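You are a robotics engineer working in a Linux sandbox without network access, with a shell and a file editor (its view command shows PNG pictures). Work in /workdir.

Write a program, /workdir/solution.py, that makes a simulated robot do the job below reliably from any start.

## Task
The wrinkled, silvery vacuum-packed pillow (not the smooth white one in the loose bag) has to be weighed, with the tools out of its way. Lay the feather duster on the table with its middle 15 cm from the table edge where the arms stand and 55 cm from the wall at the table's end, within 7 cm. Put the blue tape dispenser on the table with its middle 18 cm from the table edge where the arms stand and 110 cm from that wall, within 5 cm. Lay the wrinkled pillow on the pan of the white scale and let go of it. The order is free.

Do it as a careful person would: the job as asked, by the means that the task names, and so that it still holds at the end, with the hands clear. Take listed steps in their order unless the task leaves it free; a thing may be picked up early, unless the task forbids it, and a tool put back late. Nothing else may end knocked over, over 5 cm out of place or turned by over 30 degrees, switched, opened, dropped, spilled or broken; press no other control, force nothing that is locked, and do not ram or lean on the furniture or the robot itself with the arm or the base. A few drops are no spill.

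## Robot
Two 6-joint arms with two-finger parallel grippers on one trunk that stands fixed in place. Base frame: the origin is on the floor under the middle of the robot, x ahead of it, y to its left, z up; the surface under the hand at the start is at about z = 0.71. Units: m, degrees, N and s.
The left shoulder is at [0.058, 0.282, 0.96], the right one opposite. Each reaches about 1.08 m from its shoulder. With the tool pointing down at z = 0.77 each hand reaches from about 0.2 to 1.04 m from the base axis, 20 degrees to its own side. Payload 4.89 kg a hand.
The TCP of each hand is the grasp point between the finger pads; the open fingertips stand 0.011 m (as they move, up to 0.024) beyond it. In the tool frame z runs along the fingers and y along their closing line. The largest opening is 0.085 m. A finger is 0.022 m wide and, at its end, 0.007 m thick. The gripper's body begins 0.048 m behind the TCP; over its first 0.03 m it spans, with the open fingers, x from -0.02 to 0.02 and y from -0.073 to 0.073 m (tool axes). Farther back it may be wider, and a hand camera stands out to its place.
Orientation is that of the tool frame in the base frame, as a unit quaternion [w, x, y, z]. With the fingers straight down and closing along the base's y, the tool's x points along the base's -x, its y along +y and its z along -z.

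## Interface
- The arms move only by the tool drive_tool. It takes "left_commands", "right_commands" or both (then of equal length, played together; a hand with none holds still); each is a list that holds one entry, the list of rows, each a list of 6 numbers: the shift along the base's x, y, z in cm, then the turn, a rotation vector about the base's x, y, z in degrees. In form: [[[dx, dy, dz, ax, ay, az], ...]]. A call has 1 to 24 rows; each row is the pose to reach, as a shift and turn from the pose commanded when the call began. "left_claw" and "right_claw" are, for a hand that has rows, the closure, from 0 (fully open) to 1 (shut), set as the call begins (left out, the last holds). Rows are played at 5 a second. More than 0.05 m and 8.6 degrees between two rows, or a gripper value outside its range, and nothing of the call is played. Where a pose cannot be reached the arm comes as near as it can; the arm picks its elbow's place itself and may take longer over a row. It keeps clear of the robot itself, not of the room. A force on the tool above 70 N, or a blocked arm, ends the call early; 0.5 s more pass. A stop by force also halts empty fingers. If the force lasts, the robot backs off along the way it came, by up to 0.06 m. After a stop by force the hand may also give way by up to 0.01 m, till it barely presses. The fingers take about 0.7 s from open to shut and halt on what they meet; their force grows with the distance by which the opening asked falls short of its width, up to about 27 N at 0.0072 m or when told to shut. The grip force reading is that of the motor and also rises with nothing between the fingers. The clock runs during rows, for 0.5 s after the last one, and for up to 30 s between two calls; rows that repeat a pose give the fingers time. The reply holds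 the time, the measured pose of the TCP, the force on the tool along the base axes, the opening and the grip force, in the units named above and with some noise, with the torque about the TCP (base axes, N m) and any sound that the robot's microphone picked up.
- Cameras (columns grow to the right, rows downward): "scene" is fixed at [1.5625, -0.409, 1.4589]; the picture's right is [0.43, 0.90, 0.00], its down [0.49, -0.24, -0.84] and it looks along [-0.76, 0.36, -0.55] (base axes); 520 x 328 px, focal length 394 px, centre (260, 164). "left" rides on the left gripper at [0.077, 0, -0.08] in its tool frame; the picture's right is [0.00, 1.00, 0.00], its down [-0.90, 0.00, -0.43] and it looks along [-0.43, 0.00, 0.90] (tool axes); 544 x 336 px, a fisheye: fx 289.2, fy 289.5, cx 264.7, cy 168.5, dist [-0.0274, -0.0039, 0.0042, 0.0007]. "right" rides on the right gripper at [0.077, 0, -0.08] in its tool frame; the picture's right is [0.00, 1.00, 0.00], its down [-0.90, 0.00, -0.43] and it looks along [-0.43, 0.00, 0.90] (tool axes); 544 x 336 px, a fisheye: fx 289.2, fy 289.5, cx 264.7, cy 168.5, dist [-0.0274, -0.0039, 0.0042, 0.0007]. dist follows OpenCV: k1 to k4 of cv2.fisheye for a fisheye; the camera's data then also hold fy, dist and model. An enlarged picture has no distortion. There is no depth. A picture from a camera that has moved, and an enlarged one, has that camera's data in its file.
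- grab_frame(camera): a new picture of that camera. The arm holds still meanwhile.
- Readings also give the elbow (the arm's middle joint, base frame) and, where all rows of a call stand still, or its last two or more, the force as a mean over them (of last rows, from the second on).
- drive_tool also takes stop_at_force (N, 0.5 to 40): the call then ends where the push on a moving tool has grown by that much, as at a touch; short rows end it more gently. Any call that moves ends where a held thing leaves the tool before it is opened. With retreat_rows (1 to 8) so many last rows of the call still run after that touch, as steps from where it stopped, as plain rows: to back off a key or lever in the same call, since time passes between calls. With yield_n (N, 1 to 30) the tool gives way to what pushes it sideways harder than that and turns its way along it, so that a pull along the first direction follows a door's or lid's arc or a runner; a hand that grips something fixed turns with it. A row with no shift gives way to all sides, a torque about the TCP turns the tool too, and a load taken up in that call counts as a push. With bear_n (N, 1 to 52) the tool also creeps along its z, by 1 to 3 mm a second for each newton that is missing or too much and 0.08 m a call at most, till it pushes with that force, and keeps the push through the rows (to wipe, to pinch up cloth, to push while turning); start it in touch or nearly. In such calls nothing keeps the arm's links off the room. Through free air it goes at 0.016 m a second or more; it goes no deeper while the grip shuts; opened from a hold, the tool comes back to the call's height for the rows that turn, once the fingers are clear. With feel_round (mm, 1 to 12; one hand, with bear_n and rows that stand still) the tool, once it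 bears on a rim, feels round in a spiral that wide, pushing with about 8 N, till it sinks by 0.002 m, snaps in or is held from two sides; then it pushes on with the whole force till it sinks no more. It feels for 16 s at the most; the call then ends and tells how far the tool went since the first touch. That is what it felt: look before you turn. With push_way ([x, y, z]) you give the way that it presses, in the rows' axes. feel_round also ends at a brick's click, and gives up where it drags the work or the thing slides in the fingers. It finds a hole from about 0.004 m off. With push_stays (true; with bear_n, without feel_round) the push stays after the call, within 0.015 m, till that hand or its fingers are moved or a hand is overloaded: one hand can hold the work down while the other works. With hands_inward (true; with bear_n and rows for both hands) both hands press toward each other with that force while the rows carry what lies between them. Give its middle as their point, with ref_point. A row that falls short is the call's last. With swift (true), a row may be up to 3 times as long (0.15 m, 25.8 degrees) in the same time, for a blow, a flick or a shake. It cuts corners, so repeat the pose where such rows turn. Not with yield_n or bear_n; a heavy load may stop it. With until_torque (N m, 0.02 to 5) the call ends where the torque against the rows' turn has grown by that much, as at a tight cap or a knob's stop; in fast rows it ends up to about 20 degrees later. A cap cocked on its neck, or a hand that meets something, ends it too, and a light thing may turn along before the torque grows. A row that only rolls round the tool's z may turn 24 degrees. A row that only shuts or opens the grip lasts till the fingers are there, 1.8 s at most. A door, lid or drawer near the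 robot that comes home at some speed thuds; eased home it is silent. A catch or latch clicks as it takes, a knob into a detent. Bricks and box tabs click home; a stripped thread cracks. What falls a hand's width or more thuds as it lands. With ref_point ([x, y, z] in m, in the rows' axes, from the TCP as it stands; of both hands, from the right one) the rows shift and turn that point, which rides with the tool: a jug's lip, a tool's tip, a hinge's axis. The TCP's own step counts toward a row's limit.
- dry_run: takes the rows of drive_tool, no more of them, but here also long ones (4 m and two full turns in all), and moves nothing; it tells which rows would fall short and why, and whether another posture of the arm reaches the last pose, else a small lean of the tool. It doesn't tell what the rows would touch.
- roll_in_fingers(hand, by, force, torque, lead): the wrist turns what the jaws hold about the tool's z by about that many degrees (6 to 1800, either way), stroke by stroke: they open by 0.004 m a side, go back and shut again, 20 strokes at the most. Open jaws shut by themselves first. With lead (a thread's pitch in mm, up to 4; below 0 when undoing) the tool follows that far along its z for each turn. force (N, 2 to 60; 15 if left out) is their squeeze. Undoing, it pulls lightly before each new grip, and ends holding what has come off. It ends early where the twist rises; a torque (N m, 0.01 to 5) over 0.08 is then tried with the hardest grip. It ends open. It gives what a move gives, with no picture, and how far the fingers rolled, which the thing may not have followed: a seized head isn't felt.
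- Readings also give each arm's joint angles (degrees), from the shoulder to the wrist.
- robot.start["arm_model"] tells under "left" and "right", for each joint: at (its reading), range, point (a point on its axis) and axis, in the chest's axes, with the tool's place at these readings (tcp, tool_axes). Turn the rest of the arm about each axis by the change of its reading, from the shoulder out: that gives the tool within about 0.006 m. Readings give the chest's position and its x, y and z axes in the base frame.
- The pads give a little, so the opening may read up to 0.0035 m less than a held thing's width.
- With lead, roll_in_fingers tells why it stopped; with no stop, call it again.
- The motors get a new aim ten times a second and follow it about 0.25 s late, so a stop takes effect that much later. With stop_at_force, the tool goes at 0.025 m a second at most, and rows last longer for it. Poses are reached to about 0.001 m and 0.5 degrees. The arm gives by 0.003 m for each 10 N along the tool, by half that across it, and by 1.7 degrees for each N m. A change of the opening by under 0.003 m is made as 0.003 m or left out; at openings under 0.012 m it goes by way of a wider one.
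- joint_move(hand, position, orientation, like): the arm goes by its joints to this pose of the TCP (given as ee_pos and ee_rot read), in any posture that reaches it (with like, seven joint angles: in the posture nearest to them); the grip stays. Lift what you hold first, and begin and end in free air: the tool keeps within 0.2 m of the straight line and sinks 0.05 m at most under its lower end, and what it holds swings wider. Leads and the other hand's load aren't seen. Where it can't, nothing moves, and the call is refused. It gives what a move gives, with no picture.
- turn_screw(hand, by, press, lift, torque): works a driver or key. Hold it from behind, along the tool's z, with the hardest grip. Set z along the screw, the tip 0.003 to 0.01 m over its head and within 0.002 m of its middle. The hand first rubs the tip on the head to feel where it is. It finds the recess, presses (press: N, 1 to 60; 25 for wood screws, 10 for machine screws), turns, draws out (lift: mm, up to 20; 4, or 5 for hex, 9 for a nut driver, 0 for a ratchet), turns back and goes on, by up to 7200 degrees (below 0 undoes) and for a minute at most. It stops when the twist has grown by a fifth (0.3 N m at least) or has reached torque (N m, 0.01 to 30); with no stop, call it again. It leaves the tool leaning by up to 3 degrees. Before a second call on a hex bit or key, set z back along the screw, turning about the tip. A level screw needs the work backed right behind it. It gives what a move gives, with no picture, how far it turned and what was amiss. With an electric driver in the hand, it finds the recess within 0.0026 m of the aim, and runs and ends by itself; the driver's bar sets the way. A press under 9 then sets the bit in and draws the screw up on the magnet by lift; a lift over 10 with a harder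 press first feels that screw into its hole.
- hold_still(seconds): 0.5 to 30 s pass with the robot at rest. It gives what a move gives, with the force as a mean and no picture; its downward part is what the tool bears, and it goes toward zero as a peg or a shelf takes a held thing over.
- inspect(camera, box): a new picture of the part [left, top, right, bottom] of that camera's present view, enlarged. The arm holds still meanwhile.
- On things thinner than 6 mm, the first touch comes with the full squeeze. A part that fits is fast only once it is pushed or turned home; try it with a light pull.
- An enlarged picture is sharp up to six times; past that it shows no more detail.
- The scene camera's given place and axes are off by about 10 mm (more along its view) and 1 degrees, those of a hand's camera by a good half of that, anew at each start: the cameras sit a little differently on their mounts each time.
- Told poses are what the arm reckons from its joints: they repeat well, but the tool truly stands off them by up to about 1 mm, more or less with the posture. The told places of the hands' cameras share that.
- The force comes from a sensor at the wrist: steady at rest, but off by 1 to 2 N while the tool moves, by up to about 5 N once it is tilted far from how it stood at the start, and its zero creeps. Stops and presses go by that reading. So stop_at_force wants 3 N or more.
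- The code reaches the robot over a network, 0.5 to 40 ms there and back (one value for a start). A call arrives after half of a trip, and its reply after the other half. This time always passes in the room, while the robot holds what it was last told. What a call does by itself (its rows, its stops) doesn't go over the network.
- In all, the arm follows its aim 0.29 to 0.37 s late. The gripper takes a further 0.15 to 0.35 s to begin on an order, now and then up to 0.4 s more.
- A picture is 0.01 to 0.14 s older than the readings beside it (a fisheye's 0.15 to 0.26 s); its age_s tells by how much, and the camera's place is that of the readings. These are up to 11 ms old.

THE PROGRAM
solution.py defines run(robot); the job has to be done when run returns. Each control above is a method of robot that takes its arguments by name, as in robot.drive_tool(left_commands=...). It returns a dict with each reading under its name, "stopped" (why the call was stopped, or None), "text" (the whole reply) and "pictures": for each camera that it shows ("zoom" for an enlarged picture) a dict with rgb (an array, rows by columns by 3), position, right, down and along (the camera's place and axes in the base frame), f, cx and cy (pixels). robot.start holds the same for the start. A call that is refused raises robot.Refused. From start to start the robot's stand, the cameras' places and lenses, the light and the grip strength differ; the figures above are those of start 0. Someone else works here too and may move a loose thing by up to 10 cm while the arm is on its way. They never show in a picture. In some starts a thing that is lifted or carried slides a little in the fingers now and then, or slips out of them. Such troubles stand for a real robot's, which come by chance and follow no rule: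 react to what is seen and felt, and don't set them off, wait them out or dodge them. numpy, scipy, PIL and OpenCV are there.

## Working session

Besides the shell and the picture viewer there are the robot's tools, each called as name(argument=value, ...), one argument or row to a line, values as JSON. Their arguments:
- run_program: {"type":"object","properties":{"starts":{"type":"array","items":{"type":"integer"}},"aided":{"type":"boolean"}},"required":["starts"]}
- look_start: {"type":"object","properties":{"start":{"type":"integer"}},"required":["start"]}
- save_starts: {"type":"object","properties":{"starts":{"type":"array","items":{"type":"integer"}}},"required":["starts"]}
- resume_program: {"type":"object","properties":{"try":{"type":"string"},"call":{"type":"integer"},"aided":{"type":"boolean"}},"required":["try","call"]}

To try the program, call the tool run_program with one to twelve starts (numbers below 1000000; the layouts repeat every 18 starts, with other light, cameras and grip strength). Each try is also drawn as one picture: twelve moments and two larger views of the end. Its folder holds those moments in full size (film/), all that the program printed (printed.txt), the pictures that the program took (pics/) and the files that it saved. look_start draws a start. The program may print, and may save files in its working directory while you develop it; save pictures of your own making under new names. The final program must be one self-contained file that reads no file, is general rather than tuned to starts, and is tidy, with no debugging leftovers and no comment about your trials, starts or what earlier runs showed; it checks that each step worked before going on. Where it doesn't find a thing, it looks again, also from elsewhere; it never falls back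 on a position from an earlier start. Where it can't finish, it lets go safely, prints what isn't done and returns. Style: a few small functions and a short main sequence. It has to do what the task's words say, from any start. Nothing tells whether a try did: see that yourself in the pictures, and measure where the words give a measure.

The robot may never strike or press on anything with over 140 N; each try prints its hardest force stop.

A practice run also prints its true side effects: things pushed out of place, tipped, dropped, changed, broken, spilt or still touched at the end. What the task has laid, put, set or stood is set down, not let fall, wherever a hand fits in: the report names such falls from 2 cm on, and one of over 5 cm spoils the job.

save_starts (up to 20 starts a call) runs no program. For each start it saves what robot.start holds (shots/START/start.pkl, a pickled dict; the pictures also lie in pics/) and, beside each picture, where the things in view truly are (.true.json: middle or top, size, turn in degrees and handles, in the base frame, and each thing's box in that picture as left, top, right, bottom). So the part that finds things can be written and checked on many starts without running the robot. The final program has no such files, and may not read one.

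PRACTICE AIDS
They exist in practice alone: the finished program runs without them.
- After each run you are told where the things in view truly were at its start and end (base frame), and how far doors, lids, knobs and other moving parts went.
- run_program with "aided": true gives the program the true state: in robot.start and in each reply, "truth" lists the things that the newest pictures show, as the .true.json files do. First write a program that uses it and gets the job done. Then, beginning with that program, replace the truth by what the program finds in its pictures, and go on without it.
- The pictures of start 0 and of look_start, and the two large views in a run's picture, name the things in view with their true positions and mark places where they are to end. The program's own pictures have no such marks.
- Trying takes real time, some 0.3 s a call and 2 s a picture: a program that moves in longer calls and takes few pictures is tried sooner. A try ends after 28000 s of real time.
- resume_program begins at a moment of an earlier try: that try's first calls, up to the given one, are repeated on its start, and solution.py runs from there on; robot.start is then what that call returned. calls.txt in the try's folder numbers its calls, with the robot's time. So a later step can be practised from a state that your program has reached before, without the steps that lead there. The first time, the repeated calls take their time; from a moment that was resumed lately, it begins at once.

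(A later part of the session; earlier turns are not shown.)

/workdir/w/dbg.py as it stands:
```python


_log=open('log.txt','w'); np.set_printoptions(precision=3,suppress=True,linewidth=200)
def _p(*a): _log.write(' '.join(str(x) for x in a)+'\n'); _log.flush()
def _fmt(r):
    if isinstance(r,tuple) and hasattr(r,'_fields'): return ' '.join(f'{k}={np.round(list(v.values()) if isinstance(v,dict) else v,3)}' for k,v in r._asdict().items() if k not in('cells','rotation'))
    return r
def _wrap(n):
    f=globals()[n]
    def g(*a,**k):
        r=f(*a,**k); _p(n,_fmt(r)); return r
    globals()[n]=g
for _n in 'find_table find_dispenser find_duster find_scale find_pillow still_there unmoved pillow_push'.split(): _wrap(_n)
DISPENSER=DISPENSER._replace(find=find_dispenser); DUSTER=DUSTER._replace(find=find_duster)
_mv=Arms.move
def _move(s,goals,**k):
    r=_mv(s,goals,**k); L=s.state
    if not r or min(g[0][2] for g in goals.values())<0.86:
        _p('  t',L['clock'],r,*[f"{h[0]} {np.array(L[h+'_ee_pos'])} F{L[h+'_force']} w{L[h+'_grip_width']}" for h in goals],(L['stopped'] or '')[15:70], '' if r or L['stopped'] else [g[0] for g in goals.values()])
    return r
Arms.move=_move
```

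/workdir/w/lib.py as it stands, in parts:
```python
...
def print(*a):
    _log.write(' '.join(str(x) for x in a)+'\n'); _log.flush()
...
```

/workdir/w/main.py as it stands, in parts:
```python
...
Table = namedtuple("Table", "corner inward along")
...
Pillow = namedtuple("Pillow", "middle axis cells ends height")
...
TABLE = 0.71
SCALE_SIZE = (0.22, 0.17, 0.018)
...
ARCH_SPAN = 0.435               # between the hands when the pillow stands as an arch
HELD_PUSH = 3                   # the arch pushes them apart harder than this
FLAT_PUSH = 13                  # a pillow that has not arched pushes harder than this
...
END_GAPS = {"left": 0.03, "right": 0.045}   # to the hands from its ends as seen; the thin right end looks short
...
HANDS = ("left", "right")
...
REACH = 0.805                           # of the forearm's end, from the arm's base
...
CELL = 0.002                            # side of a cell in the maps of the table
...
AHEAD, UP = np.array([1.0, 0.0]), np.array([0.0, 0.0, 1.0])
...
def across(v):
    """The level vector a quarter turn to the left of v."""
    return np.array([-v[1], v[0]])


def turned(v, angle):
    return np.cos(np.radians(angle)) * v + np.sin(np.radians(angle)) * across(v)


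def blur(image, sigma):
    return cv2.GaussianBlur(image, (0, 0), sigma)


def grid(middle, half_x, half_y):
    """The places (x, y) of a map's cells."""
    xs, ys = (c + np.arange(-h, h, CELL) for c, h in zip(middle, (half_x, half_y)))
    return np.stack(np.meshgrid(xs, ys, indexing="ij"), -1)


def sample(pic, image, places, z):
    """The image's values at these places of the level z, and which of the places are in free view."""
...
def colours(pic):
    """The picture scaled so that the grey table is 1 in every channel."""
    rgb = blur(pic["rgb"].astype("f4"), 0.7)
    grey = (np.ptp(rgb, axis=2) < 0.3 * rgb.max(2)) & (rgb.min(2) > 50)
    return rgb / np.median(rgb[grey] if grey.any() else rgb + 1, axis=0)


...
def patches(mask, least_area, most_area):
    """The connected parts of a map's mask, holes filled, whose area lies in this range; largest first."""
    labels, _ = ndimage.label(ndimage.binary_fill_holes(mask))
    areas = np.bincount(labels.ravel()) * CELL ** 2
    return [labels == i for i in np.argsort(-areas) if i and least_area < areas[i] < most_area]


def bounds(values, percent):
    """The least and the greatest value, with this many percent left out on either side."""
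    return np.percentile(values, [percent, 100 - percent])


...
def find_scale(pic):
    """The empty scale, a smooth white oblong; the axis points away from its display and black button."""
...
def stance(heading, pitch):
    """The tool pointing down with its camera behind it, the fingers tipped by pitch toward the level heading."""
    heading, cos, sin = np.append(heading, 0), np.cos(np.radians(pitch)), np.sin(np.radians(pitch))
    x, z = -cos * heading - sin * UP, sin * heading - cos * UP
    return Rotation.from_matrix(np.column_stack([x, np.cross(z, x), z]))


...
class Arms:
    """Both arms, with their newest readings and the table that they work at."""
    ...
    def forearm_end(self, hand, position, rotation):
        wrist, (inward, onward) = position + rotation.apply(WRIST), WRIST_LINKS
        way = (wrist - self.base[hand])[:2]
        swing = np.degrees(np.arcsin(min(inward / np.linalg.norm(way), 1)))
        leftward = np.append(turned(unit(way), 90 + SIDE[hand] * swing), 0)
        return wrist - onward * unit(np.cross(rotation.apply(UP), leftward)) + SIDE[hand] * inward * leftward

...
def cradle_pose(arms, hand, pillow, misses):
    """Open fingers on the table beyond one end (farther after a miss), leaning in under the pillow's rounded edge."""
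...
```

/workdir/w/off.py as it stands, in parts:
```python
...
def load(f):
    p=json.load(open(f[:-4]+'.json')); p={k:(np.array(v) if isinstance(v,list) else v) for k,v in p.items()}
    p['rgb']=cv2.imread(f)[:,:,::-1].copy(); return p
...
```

run_program(
  starts=[203,206,207,211],
  aided=true,
)

```text
start 203: the program ran to its end; ended at 937 s after 645 calls; force stops 0; side effects: none; picture: runs/031_start203/film.png
truly, at the start (base frame, m): feather duster middle [0.98, 0.386, 0.727], turned -170.0 degrees; packing table back strip top [0.365, -0.25, 0.71], turned 90.0 degrees; tape dispenser middle [0.586, -0.152, 0.758], turned 90.0 degrees; vacuum-packed pillow middle [0.92, -0.059, 0.74]; parcel scale pan top [0.618, -0.15, 0.728], turned -90.0 degrees; tape brake middle [0.622, -0.189, 0.758], turned to -0.0 degrees (shut 0.0, open 2.0); packing tape roll middle [0.618, -0.15, 0.758], turned to 0.0 degrees (shut 0.0, open 360.0); parcel scale middle [0.6, -0.15, 0.719], turned -90.0 degrees; parcel scale tare button middle [0.514, -0.205, 0.729], slid to -0.0 (shut 0.0, open 0.002); packing tape roll middle [0.555, 0.44, 0.734], turned 90.0 degrees; shipping label middle [0.55, 0.14, 0.71], turned -98.0 degrees; packing tape roll middle [0.55, 0.3, 0.734], turned 90.0 degrees
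truly, at the end (base frame, m): feather duster middle [0.386, 0.045, 0.727], turned -88.0 degrees; packing table back strip top [0.365, -0.25, 0.71], turned 90.0 degrees; tape dispenser middle [0.414, -0.502, 0.74], turned 85.0 degrees; vacuum-packed pillow middle [0.63, -0.136, 0.756]; parcel scale pan top [0.618, -0.15, 0.728], turned -90.0 degrees; packing tape roll middle [0.446, -0.503, 0.74], turned to 0.0 degrees (shut 0.0, open 360.0); tape brake middle [0.447, -0.542, 0.74], turned to -0.0 degrees (shut 0.0, open 2.0); packing tape roll middle [0.55, 0.3, 0.734], turned 90.0 degrees; packing tape roll middle [0.555, 0.44, 0.734], turned 90.0 degrees; shipping label middle [0.55, 0.14, 0.71], turned -98.0 degrees; parcel scale tare button middle [0.514, -0.205, 0.729], slid to -0.0 (shut 0.0, open 0.002)
truly, parts that move: tape brake turns from 0 (shut) to 2 (open) degrees: -0 at the start, -0 to -0 on the way, -0 at the end; packing tape roll turns from 0 (shut) to 360 (open) degrees: 0 at the start, 0 to 0 on the way, 0 at the end; parcel scale tare button slides from 0 (shut) to 2 (open) mm: -0 at the start, -0 to -0 on the way, -0 at the end; packing tape roll turns from 0 (shut) to 360 (open) degrees: -0 at the start, -0 to -0 on the way, -0 at the end; packing tape roll turns from 0 (shut) to 360 (open) degrees: 0.1 at the start, 0.1 to 0.1 on the way, 0.1 at the end; packing tape roll turns from 0 (shut) to 360 (open) degrees: 0 at the start, 0 to 0 on the way, 0 at the end; packing tape roll turns from 0 (shut) to 360 (open) degrees: 0 at the start, 0 to 0 on the way, 0 at the end; packing tape roll turns from 0 (shut) to 360 (open) degrees: 0 at the start, 0 to 0 on the way, 0 at the end

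start 206: the program ran to its end; ended at 967 s after 657 calls; force stops 0; side effects: none; picture: runs/031_start206/film.png
truly, at the start (base frame, m): feather duster middle [1.03, 0.486, 0.727], turned -170.0 degrees; packing table back strip top [0.415, -0.15, 0.71], turned 90.0 degrees; tape dispenser middle [0.636, -0.052, 0.758], turned 90.0 degrees; vacuum-packed pillow middle [0.97, 0.041, 0.74]; parcel scale pan top [0.668, -0.05, 0.728], turned -90.0 degrees; parcel scale tare button middle [0.564, -0.105, 0.729], slid to -0.0 (shut 0.0, open 0.002); tape brake middle [0.672, -0.089, 0.758], turned to -0.0 degrees (shut 0.0, open 2.0); packing tape roll middle [0.668, -0.05, 0.758], turned to 0.0 degrees (shut 0.0, open 360.0); packing tape roll middle [0.6, 0.4, 0.734], turned 90.0 degrees; parcel scale middle [0.65, -0.05, 0.719], turned -90.0 degrees; shipping label middle [0.6, 0.24, 0.71], turned -98.0 degrees; packing tape roll middle [0.605, 0.54, 0.734], turned 90.0 degrees; bag bundle middle [0.869, 0.648, 0.78]
truly, at the end (base frame, m): feather duster middle [0.429, 0.152, 0.727], turned -92.0 degrees; packing table back strip top [0.415, -0.15, 0.71], turned 90.0 degrees; tape dispenser middle [0.462, -0.408, 0.74], turned 88.0 degrees; vacuum-packed pillow middle [0.676, -0.046, 0.756]; parcel scale pan top [0.668, -0.05, 0.728], turned -90.0 degrees; packing tape roll middle [0.494, -0.407, 0.74], turned to -0.1 degrees (shut 0.0, open 360.0); tape brake middle [0.497, -0.447, 0.74], turned to -0.0 degrees (shut 0.0, open 2.0); packing tape roll middle [0.6, 0.4, 0.734], turned 90.0 degrees; shipping label middle [0.6, 0.24, 0.71], turned -98.0 degrees
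truly, parts that move: parcel scale tare button slides from 0 (shut) to 2 (open) mm: -0 at the start, -0 to -0 on the way, -0 at the end; tape brake turns from 0 (shut) to 2 (open) degrees: -0 at the start, -0 to -0 on the way, -0 at the end; packing tape roll turns from 0 (shut) to 360 (open) degrees: 0 at the start, 0 to 0 on the way, 0 at the end; packing tape roll turns from 0 (shut) to 360 (open) degrees: 0 at the start, -0.1 to 0 on the way, -0.1 at the end; packing tape roll turns from 0 (shut) to 360 (open) degrees: 0.1 at the start, 0.1 to 0.1 on the way, 0.1 at the end; packing tape roll turns from 0 (shut) to 360 (open) degrees: 0.1 at the start, 0.1 to 0.1 on the way, 0.1 at the end; packing tape roll turns from 0 (shut) to 360 (open) degrees: -0.1 at the start, -0.1 to -0.1 on the way, -0.1 at the end; packing tape roll turns from 0 (shut) to 360 (open) degrees: -0.1 at the start, -0.1 to -0.1 on the way, -0.1 at the end

start 207: the program ran to its end; ended at 966 s after 648 calls; force stops 0; side effects: none; picture: runs/031_start207/film.png
truly, at the start (base frame, m): feather duster middle [0.98, 0.436, 0.727], turned -170.0 degrees; packing table back strip top [0.365, -0.2, 0.71], turned 90.0 degrees; tape dispenser middle [0.586, -0.102, 0.758], turned 90.0 degrees; vacuum-packed pillow middle [0.92, -0.009, 0.74]; parcel scale pan top [0.618, -0.1, 0.728], turned -90.0 degrees; tape brake middle [0.622, -0.139, 0.758], turned to -0.0 degrees (shut 0.0, open 2.0); packing tape roll middle [0.618, -0.1, 0.758], turned to 0.0 degrees (shut 0.0, open 360.0); parcel scale tare button middle [0.514, -0.155, 0.729], slid to -0.0 (shut 0.0, open 0.002); packing tape roll middle [0.555, 0.49, 0.734], turned 90.0 degrees; parcel scale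 middle [0.6, -0.1, 0.719], turned -90.0 degrees; packing tape roll middle [0.55, 0.35, 0.734], turned 90.0 degrees
truly, at the end (base frame, m): feather duster middle [0.371, 0.12, 0.727], turned -88.0 degrees; packing table back strip top [0.365, -0.2, 0.71], turned 90.0 degrees; tape dispenser middle [0.421, -0.453, 0.74], turned 100.0 degrees; vacuum-packed pillow middle [0.617, -0.096, 0.756]; parcel scale pan top [0.618, -0.1, 0.728], turned -90.0 degrees; packing tape roll middle [0.453, -0.446, 0.74], turned to -4.4 degrees (shut 0.0, open 360.0); tape brake middle [0.463, -0.484, 0.74], turned to -0.0 degrees (shut 0.0, open 2.0); packing tape roll middle [0.55, 0.35, 0.734], turned 90.0 degrees; shipping label middle [0.55, 0.19, 0.71], turned -98.0 degrees; packing tape roll middle [0.555, 0.49, 0.734], turned 90.0 degrees
truly, parts that move: tape brake turns from 0 (shut) to 2 (open) degrees: -0 at the start, -0 to -0 on the way, -0 at the end; packing tape roll turns from 0 (shut) to 360 (open) degrees: 0 at the start, 0 to 0 on the way, 0 at the end; parcel scale tare button slides from 0 (shut) to 2 (open) mm: -0 at the start, -0 to -0 on the way, -0 at the end; packing tape roll turns from 0 (shut) to 360 (open) degrees: -3.9 at the start, -3.9 to -3.9 on the way, -3.9 at the end; packing tape roll turns from 0 (shut) to 360 (open) degrees: -3.9 at the start, -3.9 to -3.9 on the way, -3.9 at the end; packing tape roll turns from 0 (shut) to 360 (open) degrees: -4.1 at the start, -4.1 to -4.1 on the way, -4.1 at the end; packing tape roll turns from 0 (shut) to 360 (open) degrees: -4.4 at the start, -4.4 to -4.4 on the way, -4.4 at the end; packing tape roll turns from 0 (shut) to 360 (open) degrees: -4.4 at the start, -4.4 to -4.4 on the way, -4.4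 at the end

start 211: the program ran to its end; ended at 972 s after 659 calls; force stops 0; side effects: none; picture: runs/031_start211/film.png
truly, at the start (base frame, m): feather duster middle [1.03, 0.386, 0.727], turned -170.0 degrees; packing table back strip top [0.415, -0.25, 0.71], turned 90.0 degrees; tape dispenser middle [0.636, -0.152, 0.758], turned 90.0 degrees; vacuum-packed pillow middle [0.97, -0.059, 0.74]; parcel scale pan top [0.668, -0.15, 0.728], turned -90.0 degrees; tape brake middle [0.672, -0.189, 0.758], turned to -0.0 degrees (shut 0.0, open 2.0); packing tape roll middle [0.668, -0.15, 0.758], turned to 0.0 degrees (shut 0.0, open 360.0); parcel scale middle [0.65, -0.15, 0.719], turned -90.0 degrees; parcel scale tare button middle [0.564, -0.205, 0.729], slid to -0.0 (shut 0.0, open 0.002); packing tape roll middle [0.605, 0.44, 0.734], turned 90.0 degrees; packing tape roll middle [0.6, 0.3, 0.734], turned 90.0 degrees
truly, at the end (base frame, m): feather duster middle [0.434, 0.042, 0.727], turned -93.0 degrees; packing table back strip top [0.415, -0.25, 0.71], turned 90.0 degrees; tape dispenser middle [0.461, -0.512, 0.74], turned 87.0 degrees; vacuum-packed pillow middle [0.677, -0.142, 0.756]; parcel scale pan top [0.668, -0.15, 0.728], turned -90.0 degrees; packing tape roll middle [0.493, -0.511, 0.74], turned to -0.1 degrees (shut 0.0, open 360.0); tape brake middle [0.495, -0.551, 0.74], turned to -0.0 degrees (shut 0.0, open 2.0); packing tape roll middle [0.6, 0.3, 0.734], turned 90.0 degrees; packing tape roll middle [0.605, 0.44, 0.734], turned 90.0 degrees; parcel scale tare button middle [0.564, -0.205, 0.729], slid to -0.0 (shut 0.0, open 0.002); shipping label middle [0.6, 0.14, 0.71], turned -98.0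 degrees
truly, parts that move: tape brake turns from 0 (shut) to 2 (open) degrees: -0 at the start, -0 to -0 on the way, -0 at the end; packing tape roll turns from 0 (shut) to 360 (open) degrees: 0 at the start, 0 to 0 on the way, 0 at the end; parcel scale tare button slides from 0 (shut) to 2 (open) mm: -0 at the start, -0 to -0 on the way, -0 at the end; packing tape roll turns from 0 (shut) to 360 (open) degrees: -0 at the start, -0 to -0 on the way, -0 at the end; packing tape roll turns from 0 (shut) to 360 (open) degrees: -0 at the start, -0 to -0 on the way, -0 at the end; packing tape roll turns from 0 (shut) to 360 (open) degrees: -0.1 at the start, -0.1 to -0.1 on the way, -0.1 at the end; packing tape roll turns from 0 (shut) to 360 (open) degrees: -0.1 at the start, -0.1 to -0.1 on the way, -0.1 at the end; packing tape roll turns from 0 (shut) to 360 (open) degrees: -0.1 at the start, -0.1 to -0.1 on the way, -0.1 at the end
```

```bash
cd /workdir; cat runs/031_*/log.txt | wc -l; grep -E 'STUCK|wiggle|False' runs/031_*/log.txt; python - <<'EOF'
import glob,re,numpy as np
P=[];L=[];W=[]
for f in glob.glob('runs/031_*/log.txt'):
    for l in open(f):
        B=re.findall(r'\[([^\]]*)\]',l); p=[float(x) for x in B[0].split(',') if x]
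        P.append([p[0],min(p)]); W.append(np.abs(np.array(B[1].split(),float)).max()); L.append(np.linalg.norm(np.array(B[3].split(),float)))
print('first push, least push',np.percentile(P,[0,50,100],axis=0).T); print('moved by turn',max(W),'landing error',np.percentile(L,[50,90,100]))
EOF
```

```text
61
runs/031_start206/log.txt:3 True [6.4, 6.2, 6.2, 5.6, 6.3] wig [ 0.    -0.001  0.   ] off [ 0.001 -0.005] lean 0.0 0.01 landed [-0.008 -0.017] 0.741 STUCK right
runs/031_start206/log.txt:   wiggle -> None [-0.004 -0.011]Traceback (most recent call last):
  File "<stdin>", line 5, in <module>
ValueError: could not convert string to float: '-0.004 -0.011'
```

```bash
cd /workdir && python - <<'EOF'
import glob,re,numpy as np,sys,json,os
np.set_printoptions(precision=3,suppress=True)
P=[];L=[];W=[]
for f in glob.glob('runs/031_*/log.txt'):
    for l in open(f):
        if 'wiggle' in l: continue
        B=re.findall(r'\[([^\]]*)\]',l); p=[float(x) for x in B[0].split(',') if x]
        P.append([p[0],min(p)]); W.append(np.abs(np.array(B[1].split(),float)).max()); L.append(np.linalg.norm(np.array(B[3].split(),float)))
print('first push, least push',np.percentile(P,[0,50,100],axis=0).T); print('moved by turn',max(W),'landing error',np.percentile(L,[50,90,100]))
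sys.path.insert(0,'w'); from main import *
import pickle
st=pickle.load(open(sorted(glob.glob('shots/*/start.pkl'))[0],'rb'))
class Rb: start=st
a=Arms(Rb); a.table=Table(np.array([0.285,0.7]),AHEAD,np.array([0,-1.]))
for x in (0.973,0.93,0.68):
    p=np.array([x,-0.272,0.742]); r=stance(turned(np.array([0,-1.]),5),-40); s=Rotation.from_rotvec(0.75*np.cross(UP,r.apply(UP)))*r
    print(x,[round(float(np.linalg.norm(a.forearm_end('right',p,q)-a.base['right'])),3) for q in (r,s)],REACH)
EOF
awk '$2>305 && $2<335 {n=$4=="drive_tool"?"D":($4=="hold_still"?"h":"G"); printf "%s%s@%.1f ",n,$1,$2}' runs/031_start206/calls.txt
```

```text
first push, least push [[5.7  6.7  7.7 ]
 [3.8  5.75 6.5 ]]
moved by turn 0.001 landing error [0.01  0.016 0.022]
0.973 [0.819, 0.813] 0.805
0.93 [0.775, 0.77] 0.805
0.68 [0.522, 0.518] 0.805
D201@305.7 h202@307.0 D203@308.7 h204@310.0 D205@311.9 D206@317.1 G207@317.1 D208@319.6 G209@319.6 G210@319.6 D211@321.9 h212@323.2 G213@323.2 D214@324.5 h215@325.9 G216@325.9 D217@327.3 D218@329.2 h219@331.2 D220@333.4 
```

```bash
cd /workdir && sed -i 's/^HELD_PUSH = 3 /HELD_PUSH = 2 /' w/main.py && grep -n "_PUSH =" w/main.py && OMP_NUM_THREADS=1 python - <<'EOF'
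import sys,glob,pickle; sys.path.insert(0,'w'); import main; from main import *
st=pickle.load(open(sorted(glob.glob('shots/*/start.pkl'))[0],'rb'))
class Rb: start=st
a=Arms(Rb)
for gap in (0.03,0.045):
    main.END_GAPS['right']=gap
    for off in ((0,0),(0.05,0),(0.05,0.1)):
        a.table=Table(np.array([0.235,0.6])+off,AHEAD,np.array([0,-1.])); bad=[]
        for r in (0.05,0.1):
            for ang in range(0,360,45):
                p=Pillow(np.array([0.928,-0.069])+off+r*turned(AHEAD,ang),turned(np.array([0,1.]),5),None,{'left':0.249,'right':-0.233},0.06)
                for h in HANDS:
                    try: cradle_pose(a,h,p,0)
                    except Unfinished: bad.append((h[0],r,ang))
        print(gap,off,bad)
EOF
cat w/main.py w/dbg.py w/fault.py > solution.py
```

```text
35:HELD_PUSH = 2                   # the arch pushes them apart harder than this
36:FLAT_PUSH = 13                  # a pillow that has not arched pushes harder than this
0.03 (0, 0) []
0.03 (0.05, 0) []
0.03 (0.05, 0.1) [('r', 0.1, 0)]
0.045 (0, 0) []
0.045 (0.05, 0) []
0.045 (0.05, 0.1) [('r', 0.1, 0)]
```

run_program(
  starts=[128,129,130,131],
  aided=true,
)

```text
start 128: the program ran to its end; ended at 304 s after 195 calls; force stops 0; side effects: none; picture: runs/032_start128/film.png
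truly, at the start (base frame, m): feather duster middle [1.03, 0.386, 0.727], turned -170.0 degrees; packing table back strip top [0.415, -0.25, 0.71], turned 90.0 degrees; tape dispenser middle [0.636, -0.152, 0.758], turned 90.0 degrees; vacuum-packed pillow middle [0.97, -0.059, 0.74]; parcel scale pan top [0.668, -0.15, 0.728], turned -90.0 degrees; tape brake middle [0.672, -0.189, 0.758], turned to -0.0 degrees (shut 0.0, open 2.0); parcel scale tare button middle [0.564, -0.205, 0.729], slid to -0.0 (shut 0.0, open 0.002); packing tape roll middle [0.668, -0.15, 0.758], turned to 0.0 degrees (shut 0.0, open 360.0); parcel scale middle [0.65, -0.15, 0.719], turned -90.0 degrees; packing tape roll middle [0.605, 0.44, 0.734], turned 90.0 degrees
truly, at the end (base frame, m): feather duster middle [0.424, 0.064, 0.727], turned -90.0 degrees; packing table back strip top [0.415, -0.25, 0.71], turned 90.0 degrees; tape dispenser middle [0.456, -0.502, 0.74], turned 88.0 degrees; vacuum-packed pillow middle [0.68, -0.148, 0.756]; parcel scale pan top [0.668, -0.15, 0.728], turned -90.0 degrees; packing tape roll middle [0.488, -0.501, 0.74], turned to -5.6 degrees (shut 0.0, open 360.0); tape brake middle [0.491, -0.54, 0.74], turned to -0.0 degrees (shut 0.0, open 2.0); packing tape roll middle [0.6, 0.3, 0.734], turned 90.0 degrees; packing tape roll middle [0.605, 0.44, 0.734], turned 90.0 degrees; parcel scale tare button middle [0.564, -0.205, 0.729], slid to -0.0 (shut 0.0, open 0.002)
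truly, parts that move: tape brake turns from 0 (shut) to 2 (open) degrees: -0 at the start, -0 to -0 on the way, -0 at the end; parcel scale tare button slides from 0 (shut) to 2 (open) mm: -0 at the start, -0 to -0 on the way, -0 at the end; packing tape roll turns from 0 (shut) to 360 (open) degrees: 0 at the start, 0 to 0 on the way, 0 at the end; packing tape roll turns from 0 (shut) to 360 (open) degrees: 0 at the start, 0 to 0 on the way, 0 at the end; packing tape roll turns from 0 (shut) to 360 (open) degrees: 0 at the start, 0 to 0 on the way, 0 at the end; packing tape roll turns from 0 (shut) to 360 (open) degrees: -5.5 at the start, -5.5 to -5.5 on the way, -5.5 at the end; packing tape roll turns from 0 (shut) to 360 (open) degrees: -5.6 at the start, -5.6 to -5.6 on the way, -5.6 at the end; packing tape roll turns from 0 (shut) to 360 (open) degrees: -5.6 at the start, -5.6 to -5.6 on the way, -5.6 at the end

start 129: the program ran to its end; ended at 300 s after 194 calls; force stops 0; side effects: none; picture: runs/032_start129/film.png
truly, at the start (base frame, m): feather duster middle [1.03, 0.486, 0.727], turned -170.0 degrees; packing table back strip top [0.415, -0.15, 0.71], turned 90.0 degrees; tape dispenser middle [0.636, -0.052, 0.758], turned 90.0 degrees; vacuum-packed pillow middle [0.97, 0.041, 0.74]; parcel scale pan top [0.668, -0.05, 0.728], turned -90.0 degrees; tape brake middle [0.672, -0.089, 0.758], turned to -0.0 degrees (shut 0.0, open 2.0); packing tape roll middle [0.668, -0.05, 0.758], turned to 0.0 degrees (shut 0.0, open 360.0); parcel scale tare button middle [0.564, -0.105, 0.729], slid to -0.0 (shut 0.0, open 0.002); packing tape roll middle [0.6, 0.4, 0.734], turned 90.0 degrees; shipping label middle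 [0.6, 0.24, 0.71], turned -98.0 degrees; parcel scale middle [0.65, -0.05, 0.719], turned -90.0 degrees; packing tape roll middle [0.605, 0.54, 0.734], turned 90.0 degrees
truly, at the end (base frame, m): feather duster middle [0.432, 0.162, 0.727], turned -87.0 degrees; packing table back strip top [0.415, -0.15, 0.71], turned 90.0 degrees; tape dispenser middle [0.469, -0.397, 0.74], turned 99.0 degrees; vacuum-packed pillow middle [0.676, -0.045, 0.756]; parcel scale pan top [0.668, -0.05, 0.728], turned -90.0 degrees; packing tape roll middle [0.5, -0.39, 0.74], turned to 6.7 degrees (shut 0.0, open 360.0); tape brake middle [0.51, -0.428, 0.74], turned to -0.0 degrees (shut 0.0, open 2.0); packing tape roll middle [0.6, 0.4, 0.734], turned 90.0 degrees; shipping label middle [0.6, 0.24, 0.71], turned -98.0 degrees
truly, parts that move: tape brake turns from 0 (shut) to 2 (open) degrees: -0 at the start, -0 to -0 on the way, -0 at the end; packing tape roll turns from 0 (shut) to 360 (open) degrees: 0 at the start, 0 to 0 on the way, 0 at the end; parcel scale tare button slides from 0 (shut) to 2 (open) mm: -0 at the start, -0 to -0 on the way, -0 at the end; packing tape roll turns from 0 (shut) to 360 (open) degrees: 0 at the start, 0 to 6.7 on the way, 6.7 at the end; packing tape roll turns from 0 (shut) to 360 (open) degrees: -2.8 at the start, -2.8 to -2.8 on the way, -2.8 at the end; packing tape roll turns from 0 (shut) to 360 (open) degrees: -2.8 at the start, -2.8 to -2.8 on the way, -2.8 at the end; packing tape roll turns from 0 (shut) to 360 (open) degrees: 6.6 at the start, 6.6 to 6.6 on the way, 6.6 at the end; packing tape roll turns from 0 (shut) to 360 (open) degrees: 6.6 at the start, 6.6 to 6.6 on the way, 6.6 at the end

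start 130: the program ran to its end; ended at 295 s after 194 calls; force stops 0; side effects: none; picture: runs/032_start130/film.png
truly, at the start (base frame, m): feather duster middle [0.98, 0.436, 0.727], turned -170.0 degrees; packing table back strip top [0.365, -0.2, 0.71], turned 90.0 degrees; tape dispenser middle [0.586, -0.102, 0.758], turned 90.0 degrees; vacuum-packed pillow middle [0.92, -0.009, 0.74]; parcel scale pan top [0.618, -0.1, 0.728], turned -90.0 degrees; packing tape roll middle [0.55, 0.35, 0.734], turned 90.0 degrees; shipping label middle [0.55, 0.19, 0.71], turned -98.0 degrees; tape brake middle [0.622, -0.139, 0.758], turned to -0.0 degrees (shut 0.0, open 2.0); packing tape roll middle [0.618, -0.1, 0.758], turned to 0.0 degrees (shut 0.0, open 360.0); packing tape roll middle [0.555, 0.49, 0.734], turned 90.0 degrees; parcel scale middle [0.6, -0.1, 0.719], turned -90.0 degrees; parcel scale tare button middle [0.514, -0.155, 0.729], slid to -0.0 (shut 0.0, open 0.002)
truly, at the end (base frame, m): feather duster middle [0.374, 0.111, 0.727], turned -87.0 degrees; packing table back strip top [0.365, -0.2, 0.71], turned 90.0 degrees; tape dispenser middle [0.408, -0.45, 0.74], turned 88.0 degrees; vacuum-packed pillow middle [0.627, -0.089, 0.756]; parcel scale pan top [0.618, -0.1, 0.728], turned -90.0 degrees; packing tape roll middle [0.44, -0.45, 0.74], turned to -0.2 degrees (shut 0.0, open 360.0); tape brake middle [0.443, -0.489, 0.74], turned to -0.0 degrees (shut 0.0, open 2.0); packing tape roll middle [0.55, 0.35, 0.734], turned 90.0 degrees; shipping label middle [0.55, 0.19, 0.71], turned -98.0 degrees; packing tape roll middle [0.555, 0.49, 0.734], turned 90.0 degrees
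truly, parts that move: tape brake turns from 0 (shut) to 2 (open) degrees: -0 at the start, -0 to -0 on the way, -0 at the end; packing tape roll turns from 0 (shut) to 360 (open) degrees: 0 at the start, 0 to 0 on the way, 0 at the end; parcel scale tare button slides from 0 (shut) to 2 (open) mm: -0 at the start, -0 to -0 on the way, -0 at the end; packing tape roll turns from 0 (shut) to 360 (open) degrees: 0 at the start, 0 to 0 on the way, 0 at the end; packing tape roll turns from 0 (shut) to 360 (open) degrees: -0.2 at the start, -0.2 to -0.2 on the way, -0.2 at the end; packing tape roll turns from 0 (shut) to 360 (open) degrees: -0.2 at the start, -0.2 to -0.2 on the way, -0.2 at the end; packing tape roll turns from 0 (shut) to 360 (open) degrees: -0.2 at the start, -0.2 to -0.2 on the way, -0.2 at the end; packing tape roll turns from 0 (shut) to 360 (open) degrees: -0.2 at the start, -0.2 to -0.2 on the way, -0.2 at the end

start 131: the program ran to its end; ended at 358 s after 226 calls; force stops 0; side effects: none; picture: runs/032_start131/film.png
truly, at the start (base frame, m): feather duster middle [0.98, 0.386, 0.727], turned -170.0 degrees; packing table back strip top [0.365, -0.25, 0.71], turned 90.0 degrees; tape dispenser middle [0.586, -0.152, 0.758], turned 90.0 degrees; vacuum-packed pillow middle [0.92, -0.059, 0.74]; parcel scale pan top [0.618, -0.15, 0.728], turned -90.0 degrees; packing tape roll middle [0.55, 0.3, 0.734], turned 90.0 degrees; tape brake middle [0.622, -0.189, 0.758], turned to -0.0 degrees (shut 0.0, open 2.0); packing tape roll middle [0.618, -0.15, 0.758], turned to 0.0 degrees (shut 0.0, open 360.0); packing tape roll middle [0.555, 0.44, 0.734], turned 90.0 degrees; parcel scale tare button middle [0.514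, -0.205, 0.729], slid to -0.0 (shut 0.0, open 0.002); parcel scale middle [0.6, -0.15, 0.719], turned -90.0 degrees; shipping label middle [0.55, 0.14, 0.71], turned -98.0 degrees; bag bundle middle [0.819, 0.548, 0.78]
truly, at the end (base frame, m): feather duster middle [0.386, 0.064, 0.727], turned -91.0 degrees; packing table back strip top [0.365, -0.25, 0.71], turned 90.0 degrees; tape dispenser middle [0.408, -0.51, 0.74], turned 82.0 degrees; vacuum-packed pillow middle [0.583, -0.452, 0.759]; parcel scale pan top [0.62, -0.128, 0.728], turned -92.0 degrees; packing tape roll middle [0.44, -0.513, 0.74], turned to 0.7 degrees (shut 0.0, open 360.0); packing tape roll middle [0.55, 0.3, 0.734], turned 90.0 degrees; tape brake middle [0.439, -0.552, 0.74], turned to -0.0 degrees (shut 0.0, open 2.0); packing tape roll middle [0.555, 0.44, 0.734], turned 90.0 degrees; shipping label middle [0.55, 0.14, 0.71], turned -98.0 degrees; parcel scale tare button middle [0.514, -0.179, 0.729], slid to -0.0 (shut 0.0, open 0.002)
truly, parts that move: tape brake turns from 0 (shut) to 2 (open) degrees: -0 at the start, -0 to -0 on the way, -0 at the end; packing tape roll turns from 0 (shut) to 360 (open) degrees: 0 at the start, 0 to 0 on the way, 0 at the end; parcel scale tare button slides from 0 (shut) to 2 (open) mm: -0 at the start, -0 to -0 on the way, -0 at the end; packing tape roll turns from 0 (shut) to 360 (open) degrees: 1.1 at the start, 1.1 to 1.1 on the way, 1.1 at the end; packing tape roll turns from 0 (shut) to 360 (open) degrees: 1.1 at the start, 1.1 to 1.1 on the way, 1.1 at the end; packing tape roll turns from 0 (shut) to 360 (open) degrees: 0.9 at the start, 0.9 to 0.9 on the way, 0.9 at the end; packing tape roll turns from 0 (shut) to 360 (open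) degrees: 0.9 at the start, 0.9 to 0.9 on the way, 0.9 at the end; packing tape roll turns from 0 (shut) to 360 (open) degrees: 0.9 at the start, 0.9 to 0.9 on the way, 0.9 at the end
```

```bash
cd /workdir && sed -n '/MOVE pillow/,$p' runs/032_start131/log.txt | grep -v pillow_push | sed 's/ w0.08[0-9]*//g' | cut -c1-170 | tail -32
```

```text
unmoved True
  t 232.0 True l [0.974 0.272 0.735] F[-1.3, 1.1, 0.5] r [ 0.945 -0.272  0.73 ] F[-0.4, 1.3, -1.2]  
unmoved True
  t 234.9 True l [0.971 0.22  0.735] F[-1.5, 8.9, -0.5] r [ 0.949 -0.221  0.729] F[0.1, -5.6, -3.7]  
  t 238.4 True l [0.971 0.219 0.795] F[-2.0, 7.0, -1.8] r [ 0.949 -0.22   0.789] F[0.0, -4.3, -4.0]  
  t 241.8 True l [0.855 0.171 0.794] F[-1.4, 7.4, -1.5] r [ 0.838 -0.269  0.79 ] F[0.4, -4.1, -3.1]  
  t 245.2 True l [0.739 0.122 0.794] F[-1.6, 7.6, -1.3] r [ 0.728 -0.317  0.789] F[-0.3, -4.4, -3.3]  
  t 248.6 True l [0.621 0.072 0.794] F[-1.6, 7.4, -1.4] r [ 0.617 -0.367  0.79 ] F[0.3, -4.9, -3.1]  
  t 252.1 True l [0.621 0.072 0.747] F[-2.0, 7.1, -0.8] r [ 0.617 -0.368  0.742] F[-0.3, -4.6, -2.6]  
  t 257.2 True l [0.623 0.135 0.747] F[-1.1, 0.2, -0.3] r [ 0.616 -0.43   0.742] F[-0.4, 2.4, -1.9]  
  t 258.7 True l [0.622 0.135 0.748] F[-0.4, 0.3, -0.5] r [ 0.616 -0.43   0.741] F[0.1, 1.3, -1.1]  
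find_scale middle=[ 0.586 -0.481] axis=[-0.2   0.98]
find_pillow middle=[ 0.618 -0.141] axis=[0.052 0.999] ends=[ 0.277 -0.24 ] height=0.076
  t 279.8 True l [0.634 0.166 0.809] F[-1.2, 0.8, -0.5] r [ 0.602 -0.426  0.809] F[-0.6, 2.7, -1.3]  
unmoved True
  t 286.4 True l [0.634 0.165 0.729] F[-1.4, 1.0, -0.4] r [ 0.604 -0.426  0.73 ] F[-1.2, 2.1, -1.7]  
unmoved True
  t 290.4 True l [0.63  0.089 0.729] F[-1.5, 8.6, -1.7] r [ 0.608 -0.349  0.73 ] F[-0.6, -5.5, -2.9]  
  t 293.8 True l [0.63  0.088 0.789] F[-1.1, 7.5, -2.5] r [ 0.608 -0.349  0.789] F[-0.8, -3.8, -3.7]  
  t 297.1 True l [ 0.615 -0.021  0.789] F[-1.4, 7.7, -2.2] r [ 0.598 -0.458  0.79 ] F[-0.8, -4.2, -3.3]  
  t 300.3 True l [ 0.599 -0.129  0.788] F[-1.6, 7.5, -2.0] r [ 0.588 -0.567  0.789] F[0.3, -3.8, -3.2]  
  t 303.5 True l [ 0.583 -0.239  0.788] F[-1.8, 7.9, -1.9] r [ 0.578 -0.675  0.789] F[-0.6, -4.8, -2.4]  
  t 306.8 True l [ 0.583 -0.239  0.742] F[-2.1, 7.4, -1.3] r [ 0.578 -0.676  0.743] F[-0.8, -5.0, 1.0]  
  t 312.1 True l [ 0.584 -0.175  0.744] F[-1.8, -2.1, 4.2] r [ 0.577 -0.74   0.743] F[-1.1, 2.8, 0.2]  
  t 313.6 True l [ 0.584 -0.173  0.742] F[-0.3, 0.1, -0.1] r [ 0.576 -0.741  0.742] F[-0.7, 0.7, -0.2]  
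find_scale None
find_pillow None
find_pillow middle=[ 0.592 -0.461] axis=[0.052 0.999] ends=[ 0.285 -0.283] height=0.082
find_dispenser middle=[ 0.407 -0.505] axis=[ 0.999 -0.043]
find_dispenser middle=[ 0.395 -0.506] axis=[-0.992  0.127]
find_duster middle=[0.387 0.067] axis=[0.006 1.   ]
find_duster middle=[0.382 0.072] axis=[0.015 1.   ]
```

View /workdir/runs/032_start131/film.png

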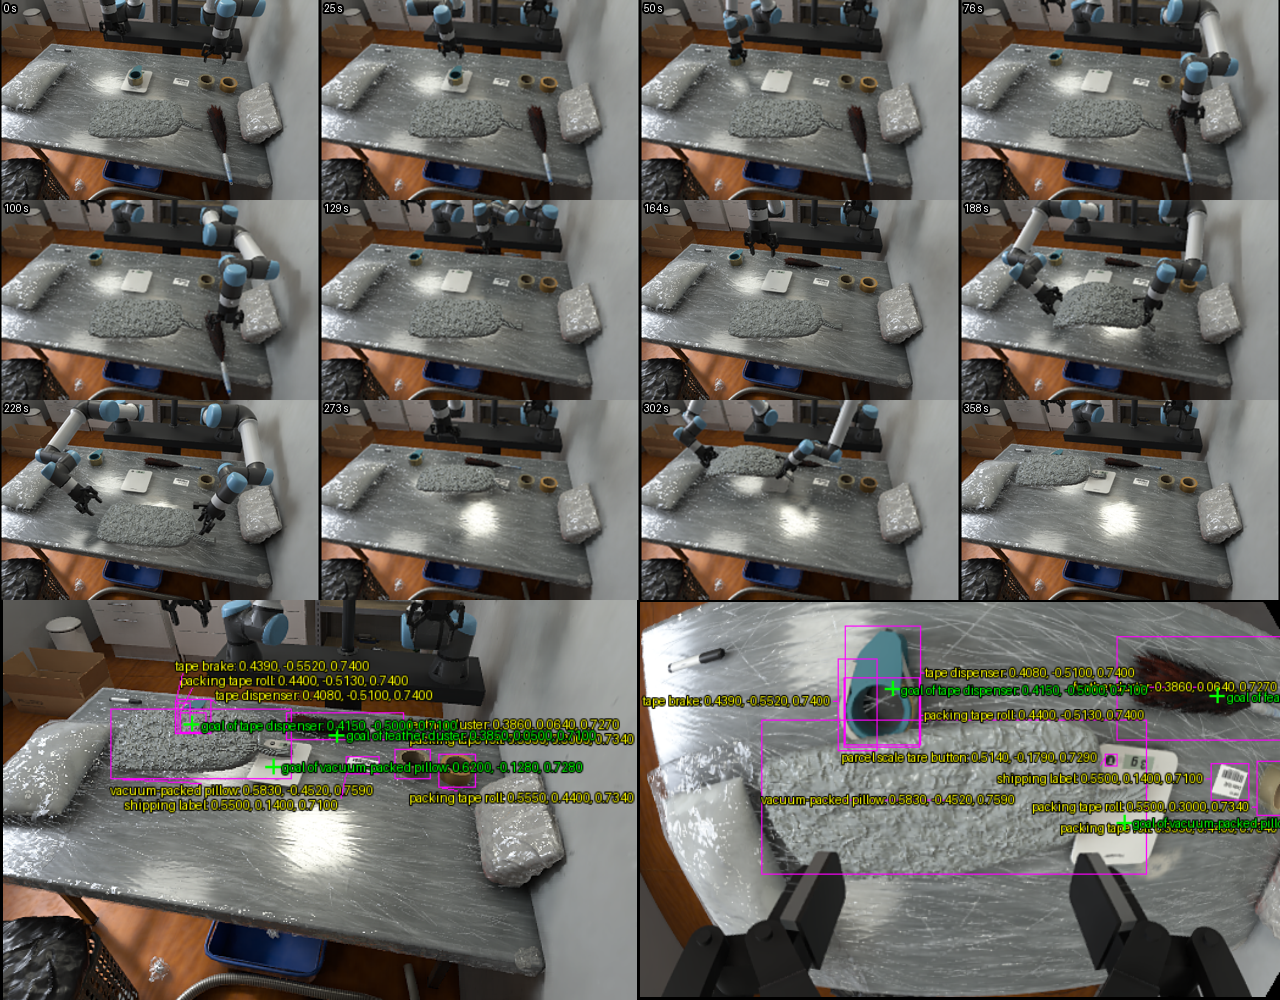

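```bash
cd /workdir && cat > w/t16.py <<'EOF'
import sys,os,json; sys.path.insert(0,'w')
import main; from main import *; from off import *; from cache import OFF
from multiprocessing import Pool
np.set_printoptions(precision=3,suppress=True,linewidth=200)
def one(f):
    z=json.load(open(f[:-4]+'.json'))['position'][2]
    if not 1.0<z<1.2: return None
    p=load(f); s=find_scale(p)
    if not s: return None
    off=np.array(OFF[int(f.split('start')[1].split('/')[0])%18])
    places=grid(s.middle,0.15,0.15); view,seen=sample(p,colours(p),places,TABLE+0.018); light=np.log(view.mean(2)+0.1)
    face=np.all(abs((places-s.middle)@np.c_[s.axis,across(s.axis)])<np.array(SCALE_SIZE[:2])/2-0.01,2)
    b=blur(light,1.5)[face]; btn=(places[face][b.argmin()]-s.middle)@np.c_[s.axis,across(s.axis)]
    return f[5:],s.middle-off,z,np.median(b)-b.min(),btn
F=[f for f in sorted(glob.glob('runs/01[34578]*/pics/*.png')+glob.glob('runs/03[12]*/pics/*.png')) if 'scene' not in f and 'zoom' not in f and '/000_' not in f]
with Pool(2) as p: R=[r for r in p.map(one,F,20) if r]
ok=lambda r:np.linalg.norm(r[1]-[0.6,-0.15])<0.04
T=[r for r in R if ok(r)]; print(len(F),len(T),'contrast',np.percentile([r[3] for r in T],[0,2,10,50,100]))
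print('at 0.4:',sum(abs(r[2]-1.11)<0.01 for r in T),np.percentile([r[3] for r in T if abs(r[2]-1.11)<0.01],[0,10,50,100]))
print('button',np.percentile([r[4] for r in T],[0,5,50,95,100],axis=0).T)
for r in R:
    if not ok(r): print(r[0],r[1],round(r[2],2),round(r[3],2),r[4])
EOF
time OMP_NUM_THREADS=1 python w/t16.py
```

```text
1539 121 contrast [0.475 0.515 0.613 0.686 1.56 ]
at 0.4: 65 [0.572 0.613 0.671 0.759]
button [[-0.098 -0.091 -0.086 -0.042  0.028]
 [-0.074 -0.059 -0.05  -0.007  0.075]]
013_start102/pics/043_right.png [ 0.726 -0.483] 1.19 2.53 [-0.095 -0.075]
015_start122/pics/198_right.png [ 0.583 -0.511] 1.16 1.26 [-0.066  0.064]
031_start207/pics/044_right.png [ 0.724 -0.48 ] 1.19 2.53 [-0.097 -0.075]
032_start131/pics/190_right.png [ 0.586 -0.481] 1.11 0.34 [-0.1   -0.069]
real	1m31.229s
user	2m48.924s
sys	0m8.483s
```

```bash
cd /workdir && cat > w/t17.py <<'EOF'
import sys,os,json,pickle; sys.path.insert(0,'w')
import main; from main import *; from off import *; from cache import OFF
from multiprocessing import Pool
np.set_printoptions(precision=3,suppress=True,linewidth=200)
def one(f):
    z=json.load(open(f[:-4]+'.json'))['position'][2]
    if not 1.0<z<1.2: return []
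    pic=load(f); off=np.array(OFF[int(f.split('start')[1].split('/')[0])%18]); out=[]
    places = grid(pic["position"][:2], 0.45, 0.55)
    view, seen = sample(pic, colours(pic), places, TABLE + SCALE_SIZE[2])
    light = np.log(view.mean(2) + 0.1)
    smooth = seen & (light > 0.15) & (ndimage.gaussian_gradient_magnitude(light, 1) < 0.025)
    for plate in patches(ndimage.binary_opening(smooth, iterations=2), 0.02, 0.045):
        middle, sides, angle = cv2.minAreaRect(places[plate].astype("f4"))
        size=abs(np.array(sorted(sides)[::-1])-(np.array(SCALE_SIZE[:2])-0.01)).max()
        fill=plate.sum()*CELL**2/np.prod(sides)
        out.append((f[5:],np.array(middle)-off,z,size,fill,np.ptp(bounds(light[plate],10))))
    return out
F=[f for f in sorted(glob.glob('runs/01[34578]*/pics/*.png')+glob.glob('runs/03[12]*/pics/*.png')) if 'scene' not in f and 'zoom' not in f and '/000_' not in f]
with Pool(2) as p: R=sum(p.map(one,F,20),[])
pickle.dump(R,open('w/sc.pkl','wb'))
ok=lambda r:np.linalg.norm(r[1]-[0.6,-0.15])<0.04
print('size err, fill, spread')
for n,G in (('true at 0.4',[r for r in R if ok(r) and abs(r[2]-1.11)<0.01 and r[3]<0.03]),('true',[r for r in R if ok(r) and r[3]<0.018]),('false, any size',[r for r in R if not ok(r)]),('false, near size',[r for r in R if not ok(r) and r[3]<0.04])):
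    print(n,len(G)); print(np.percentile([r[3:] for r in G],[0,5,50,95,100],axis=0).T)
EOF
time OMP_NUM_THREADS=1 python w/t17.py
```

```text
size err, fill, spread
true at 0.4 65
[[0.    0.002 0.004 0.008 0.014]
 [0.72  0.868 0.878 0.903 0.914]
 [0.012 0.02  0.035 0.053 0.059]]
true 121
[[0.    0.001 0.004 0.012 0.018]
 [0.588 0.607 0.876 0.903 0.914]
 [0.003 0.019 0.038 0.119 0.153]]
false, any size 745
[[0.004 0.044 0.105 0.186 0.308]
 [0.219 0.389 0.484 0.64  0.894]
 [0.003 0.156 0.352 0.531 0.594]]
false, near size 31
[[0.004 0.01  0.032 0.039 0.04 ]
 [0.462 0.486 0.611 0.742 0.748]
 [0.072 0.076 0.22  0.478 0.511]]
real	1m25.980s
user	2m40.619s
sys	0m6.924s
```

```bash
cd /workdir && python - <<'EOF'
import pickle,numpy as np
np.set_printoptions(precision=3,suppress=True,linewidth=200)
R=pickle.load(open('w/sc.pkl','rb')); ok=lambda r:np.linalg.norm(r[1]-[0.6,-0.15])<0.04
print('false'); [print(r[0],r[1],np.array(r[2:])) for r in R if not ok(r) and r[3]<0.04 and (r[3]<0.02 or r[5]<0.13)]
print('true, low fill'); [print(r[0],r[1],np.array(r[2:])) for r in R if ok(r) and r[3]<0.03 and r[4]<0.85 and abs(r[2]-1.11)<0.01]
EOF
```

```text
false
013_start102/pics/043_right.png [ 0.726 -0.483] [1.19  0.013 0.624 0.181]
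015_start121/pics/033_right.png [ 0.637 -0.773] [1.189 0.016 0.663 0.188]
015_start121/pics/087_left.png [0.604 0.743] [1.19  0.039 0.696 0.074]
015_start121/pics/233_right.png [ 0.539 -0.058] [1.19  0.028 0.602 0.125]
015_start122/pics/033_right.png [ 0.63  -0.817] [1.19  0.008 0.712 0.323]
015_start122/pics/198_right.png [ 0.583 -0.511] [1.159 0.011 0.611 0.22 ]
015_start123/pics/033_right.png [ 0.634 -0.781] [1.19  0.012 0.737 0.268]
017_start127/pics/086_left.png [1.135 0.708] [1.16  0.026 0.732 0.072]
017_start127/pics/096_left.png [1.142 0.705] [1.19  0.032 0.748 0.078]
017_start127/pics/099_left.png [1.129 0.707] [1.159 0.031 0.705 0.086]
031_start207/pics/044_right.png [ 0.724 -0.48 ] [1.191 0.004 0.615 0.142]
032_start131/pics/190_right.png [ 0.586 -0.481] [1.109 0.018 0.597 0.228]
true, low fill
015_start121/pics/156_right.png [ 0.597 -0.148] [1.11  0.006 0.72  0.059]
```

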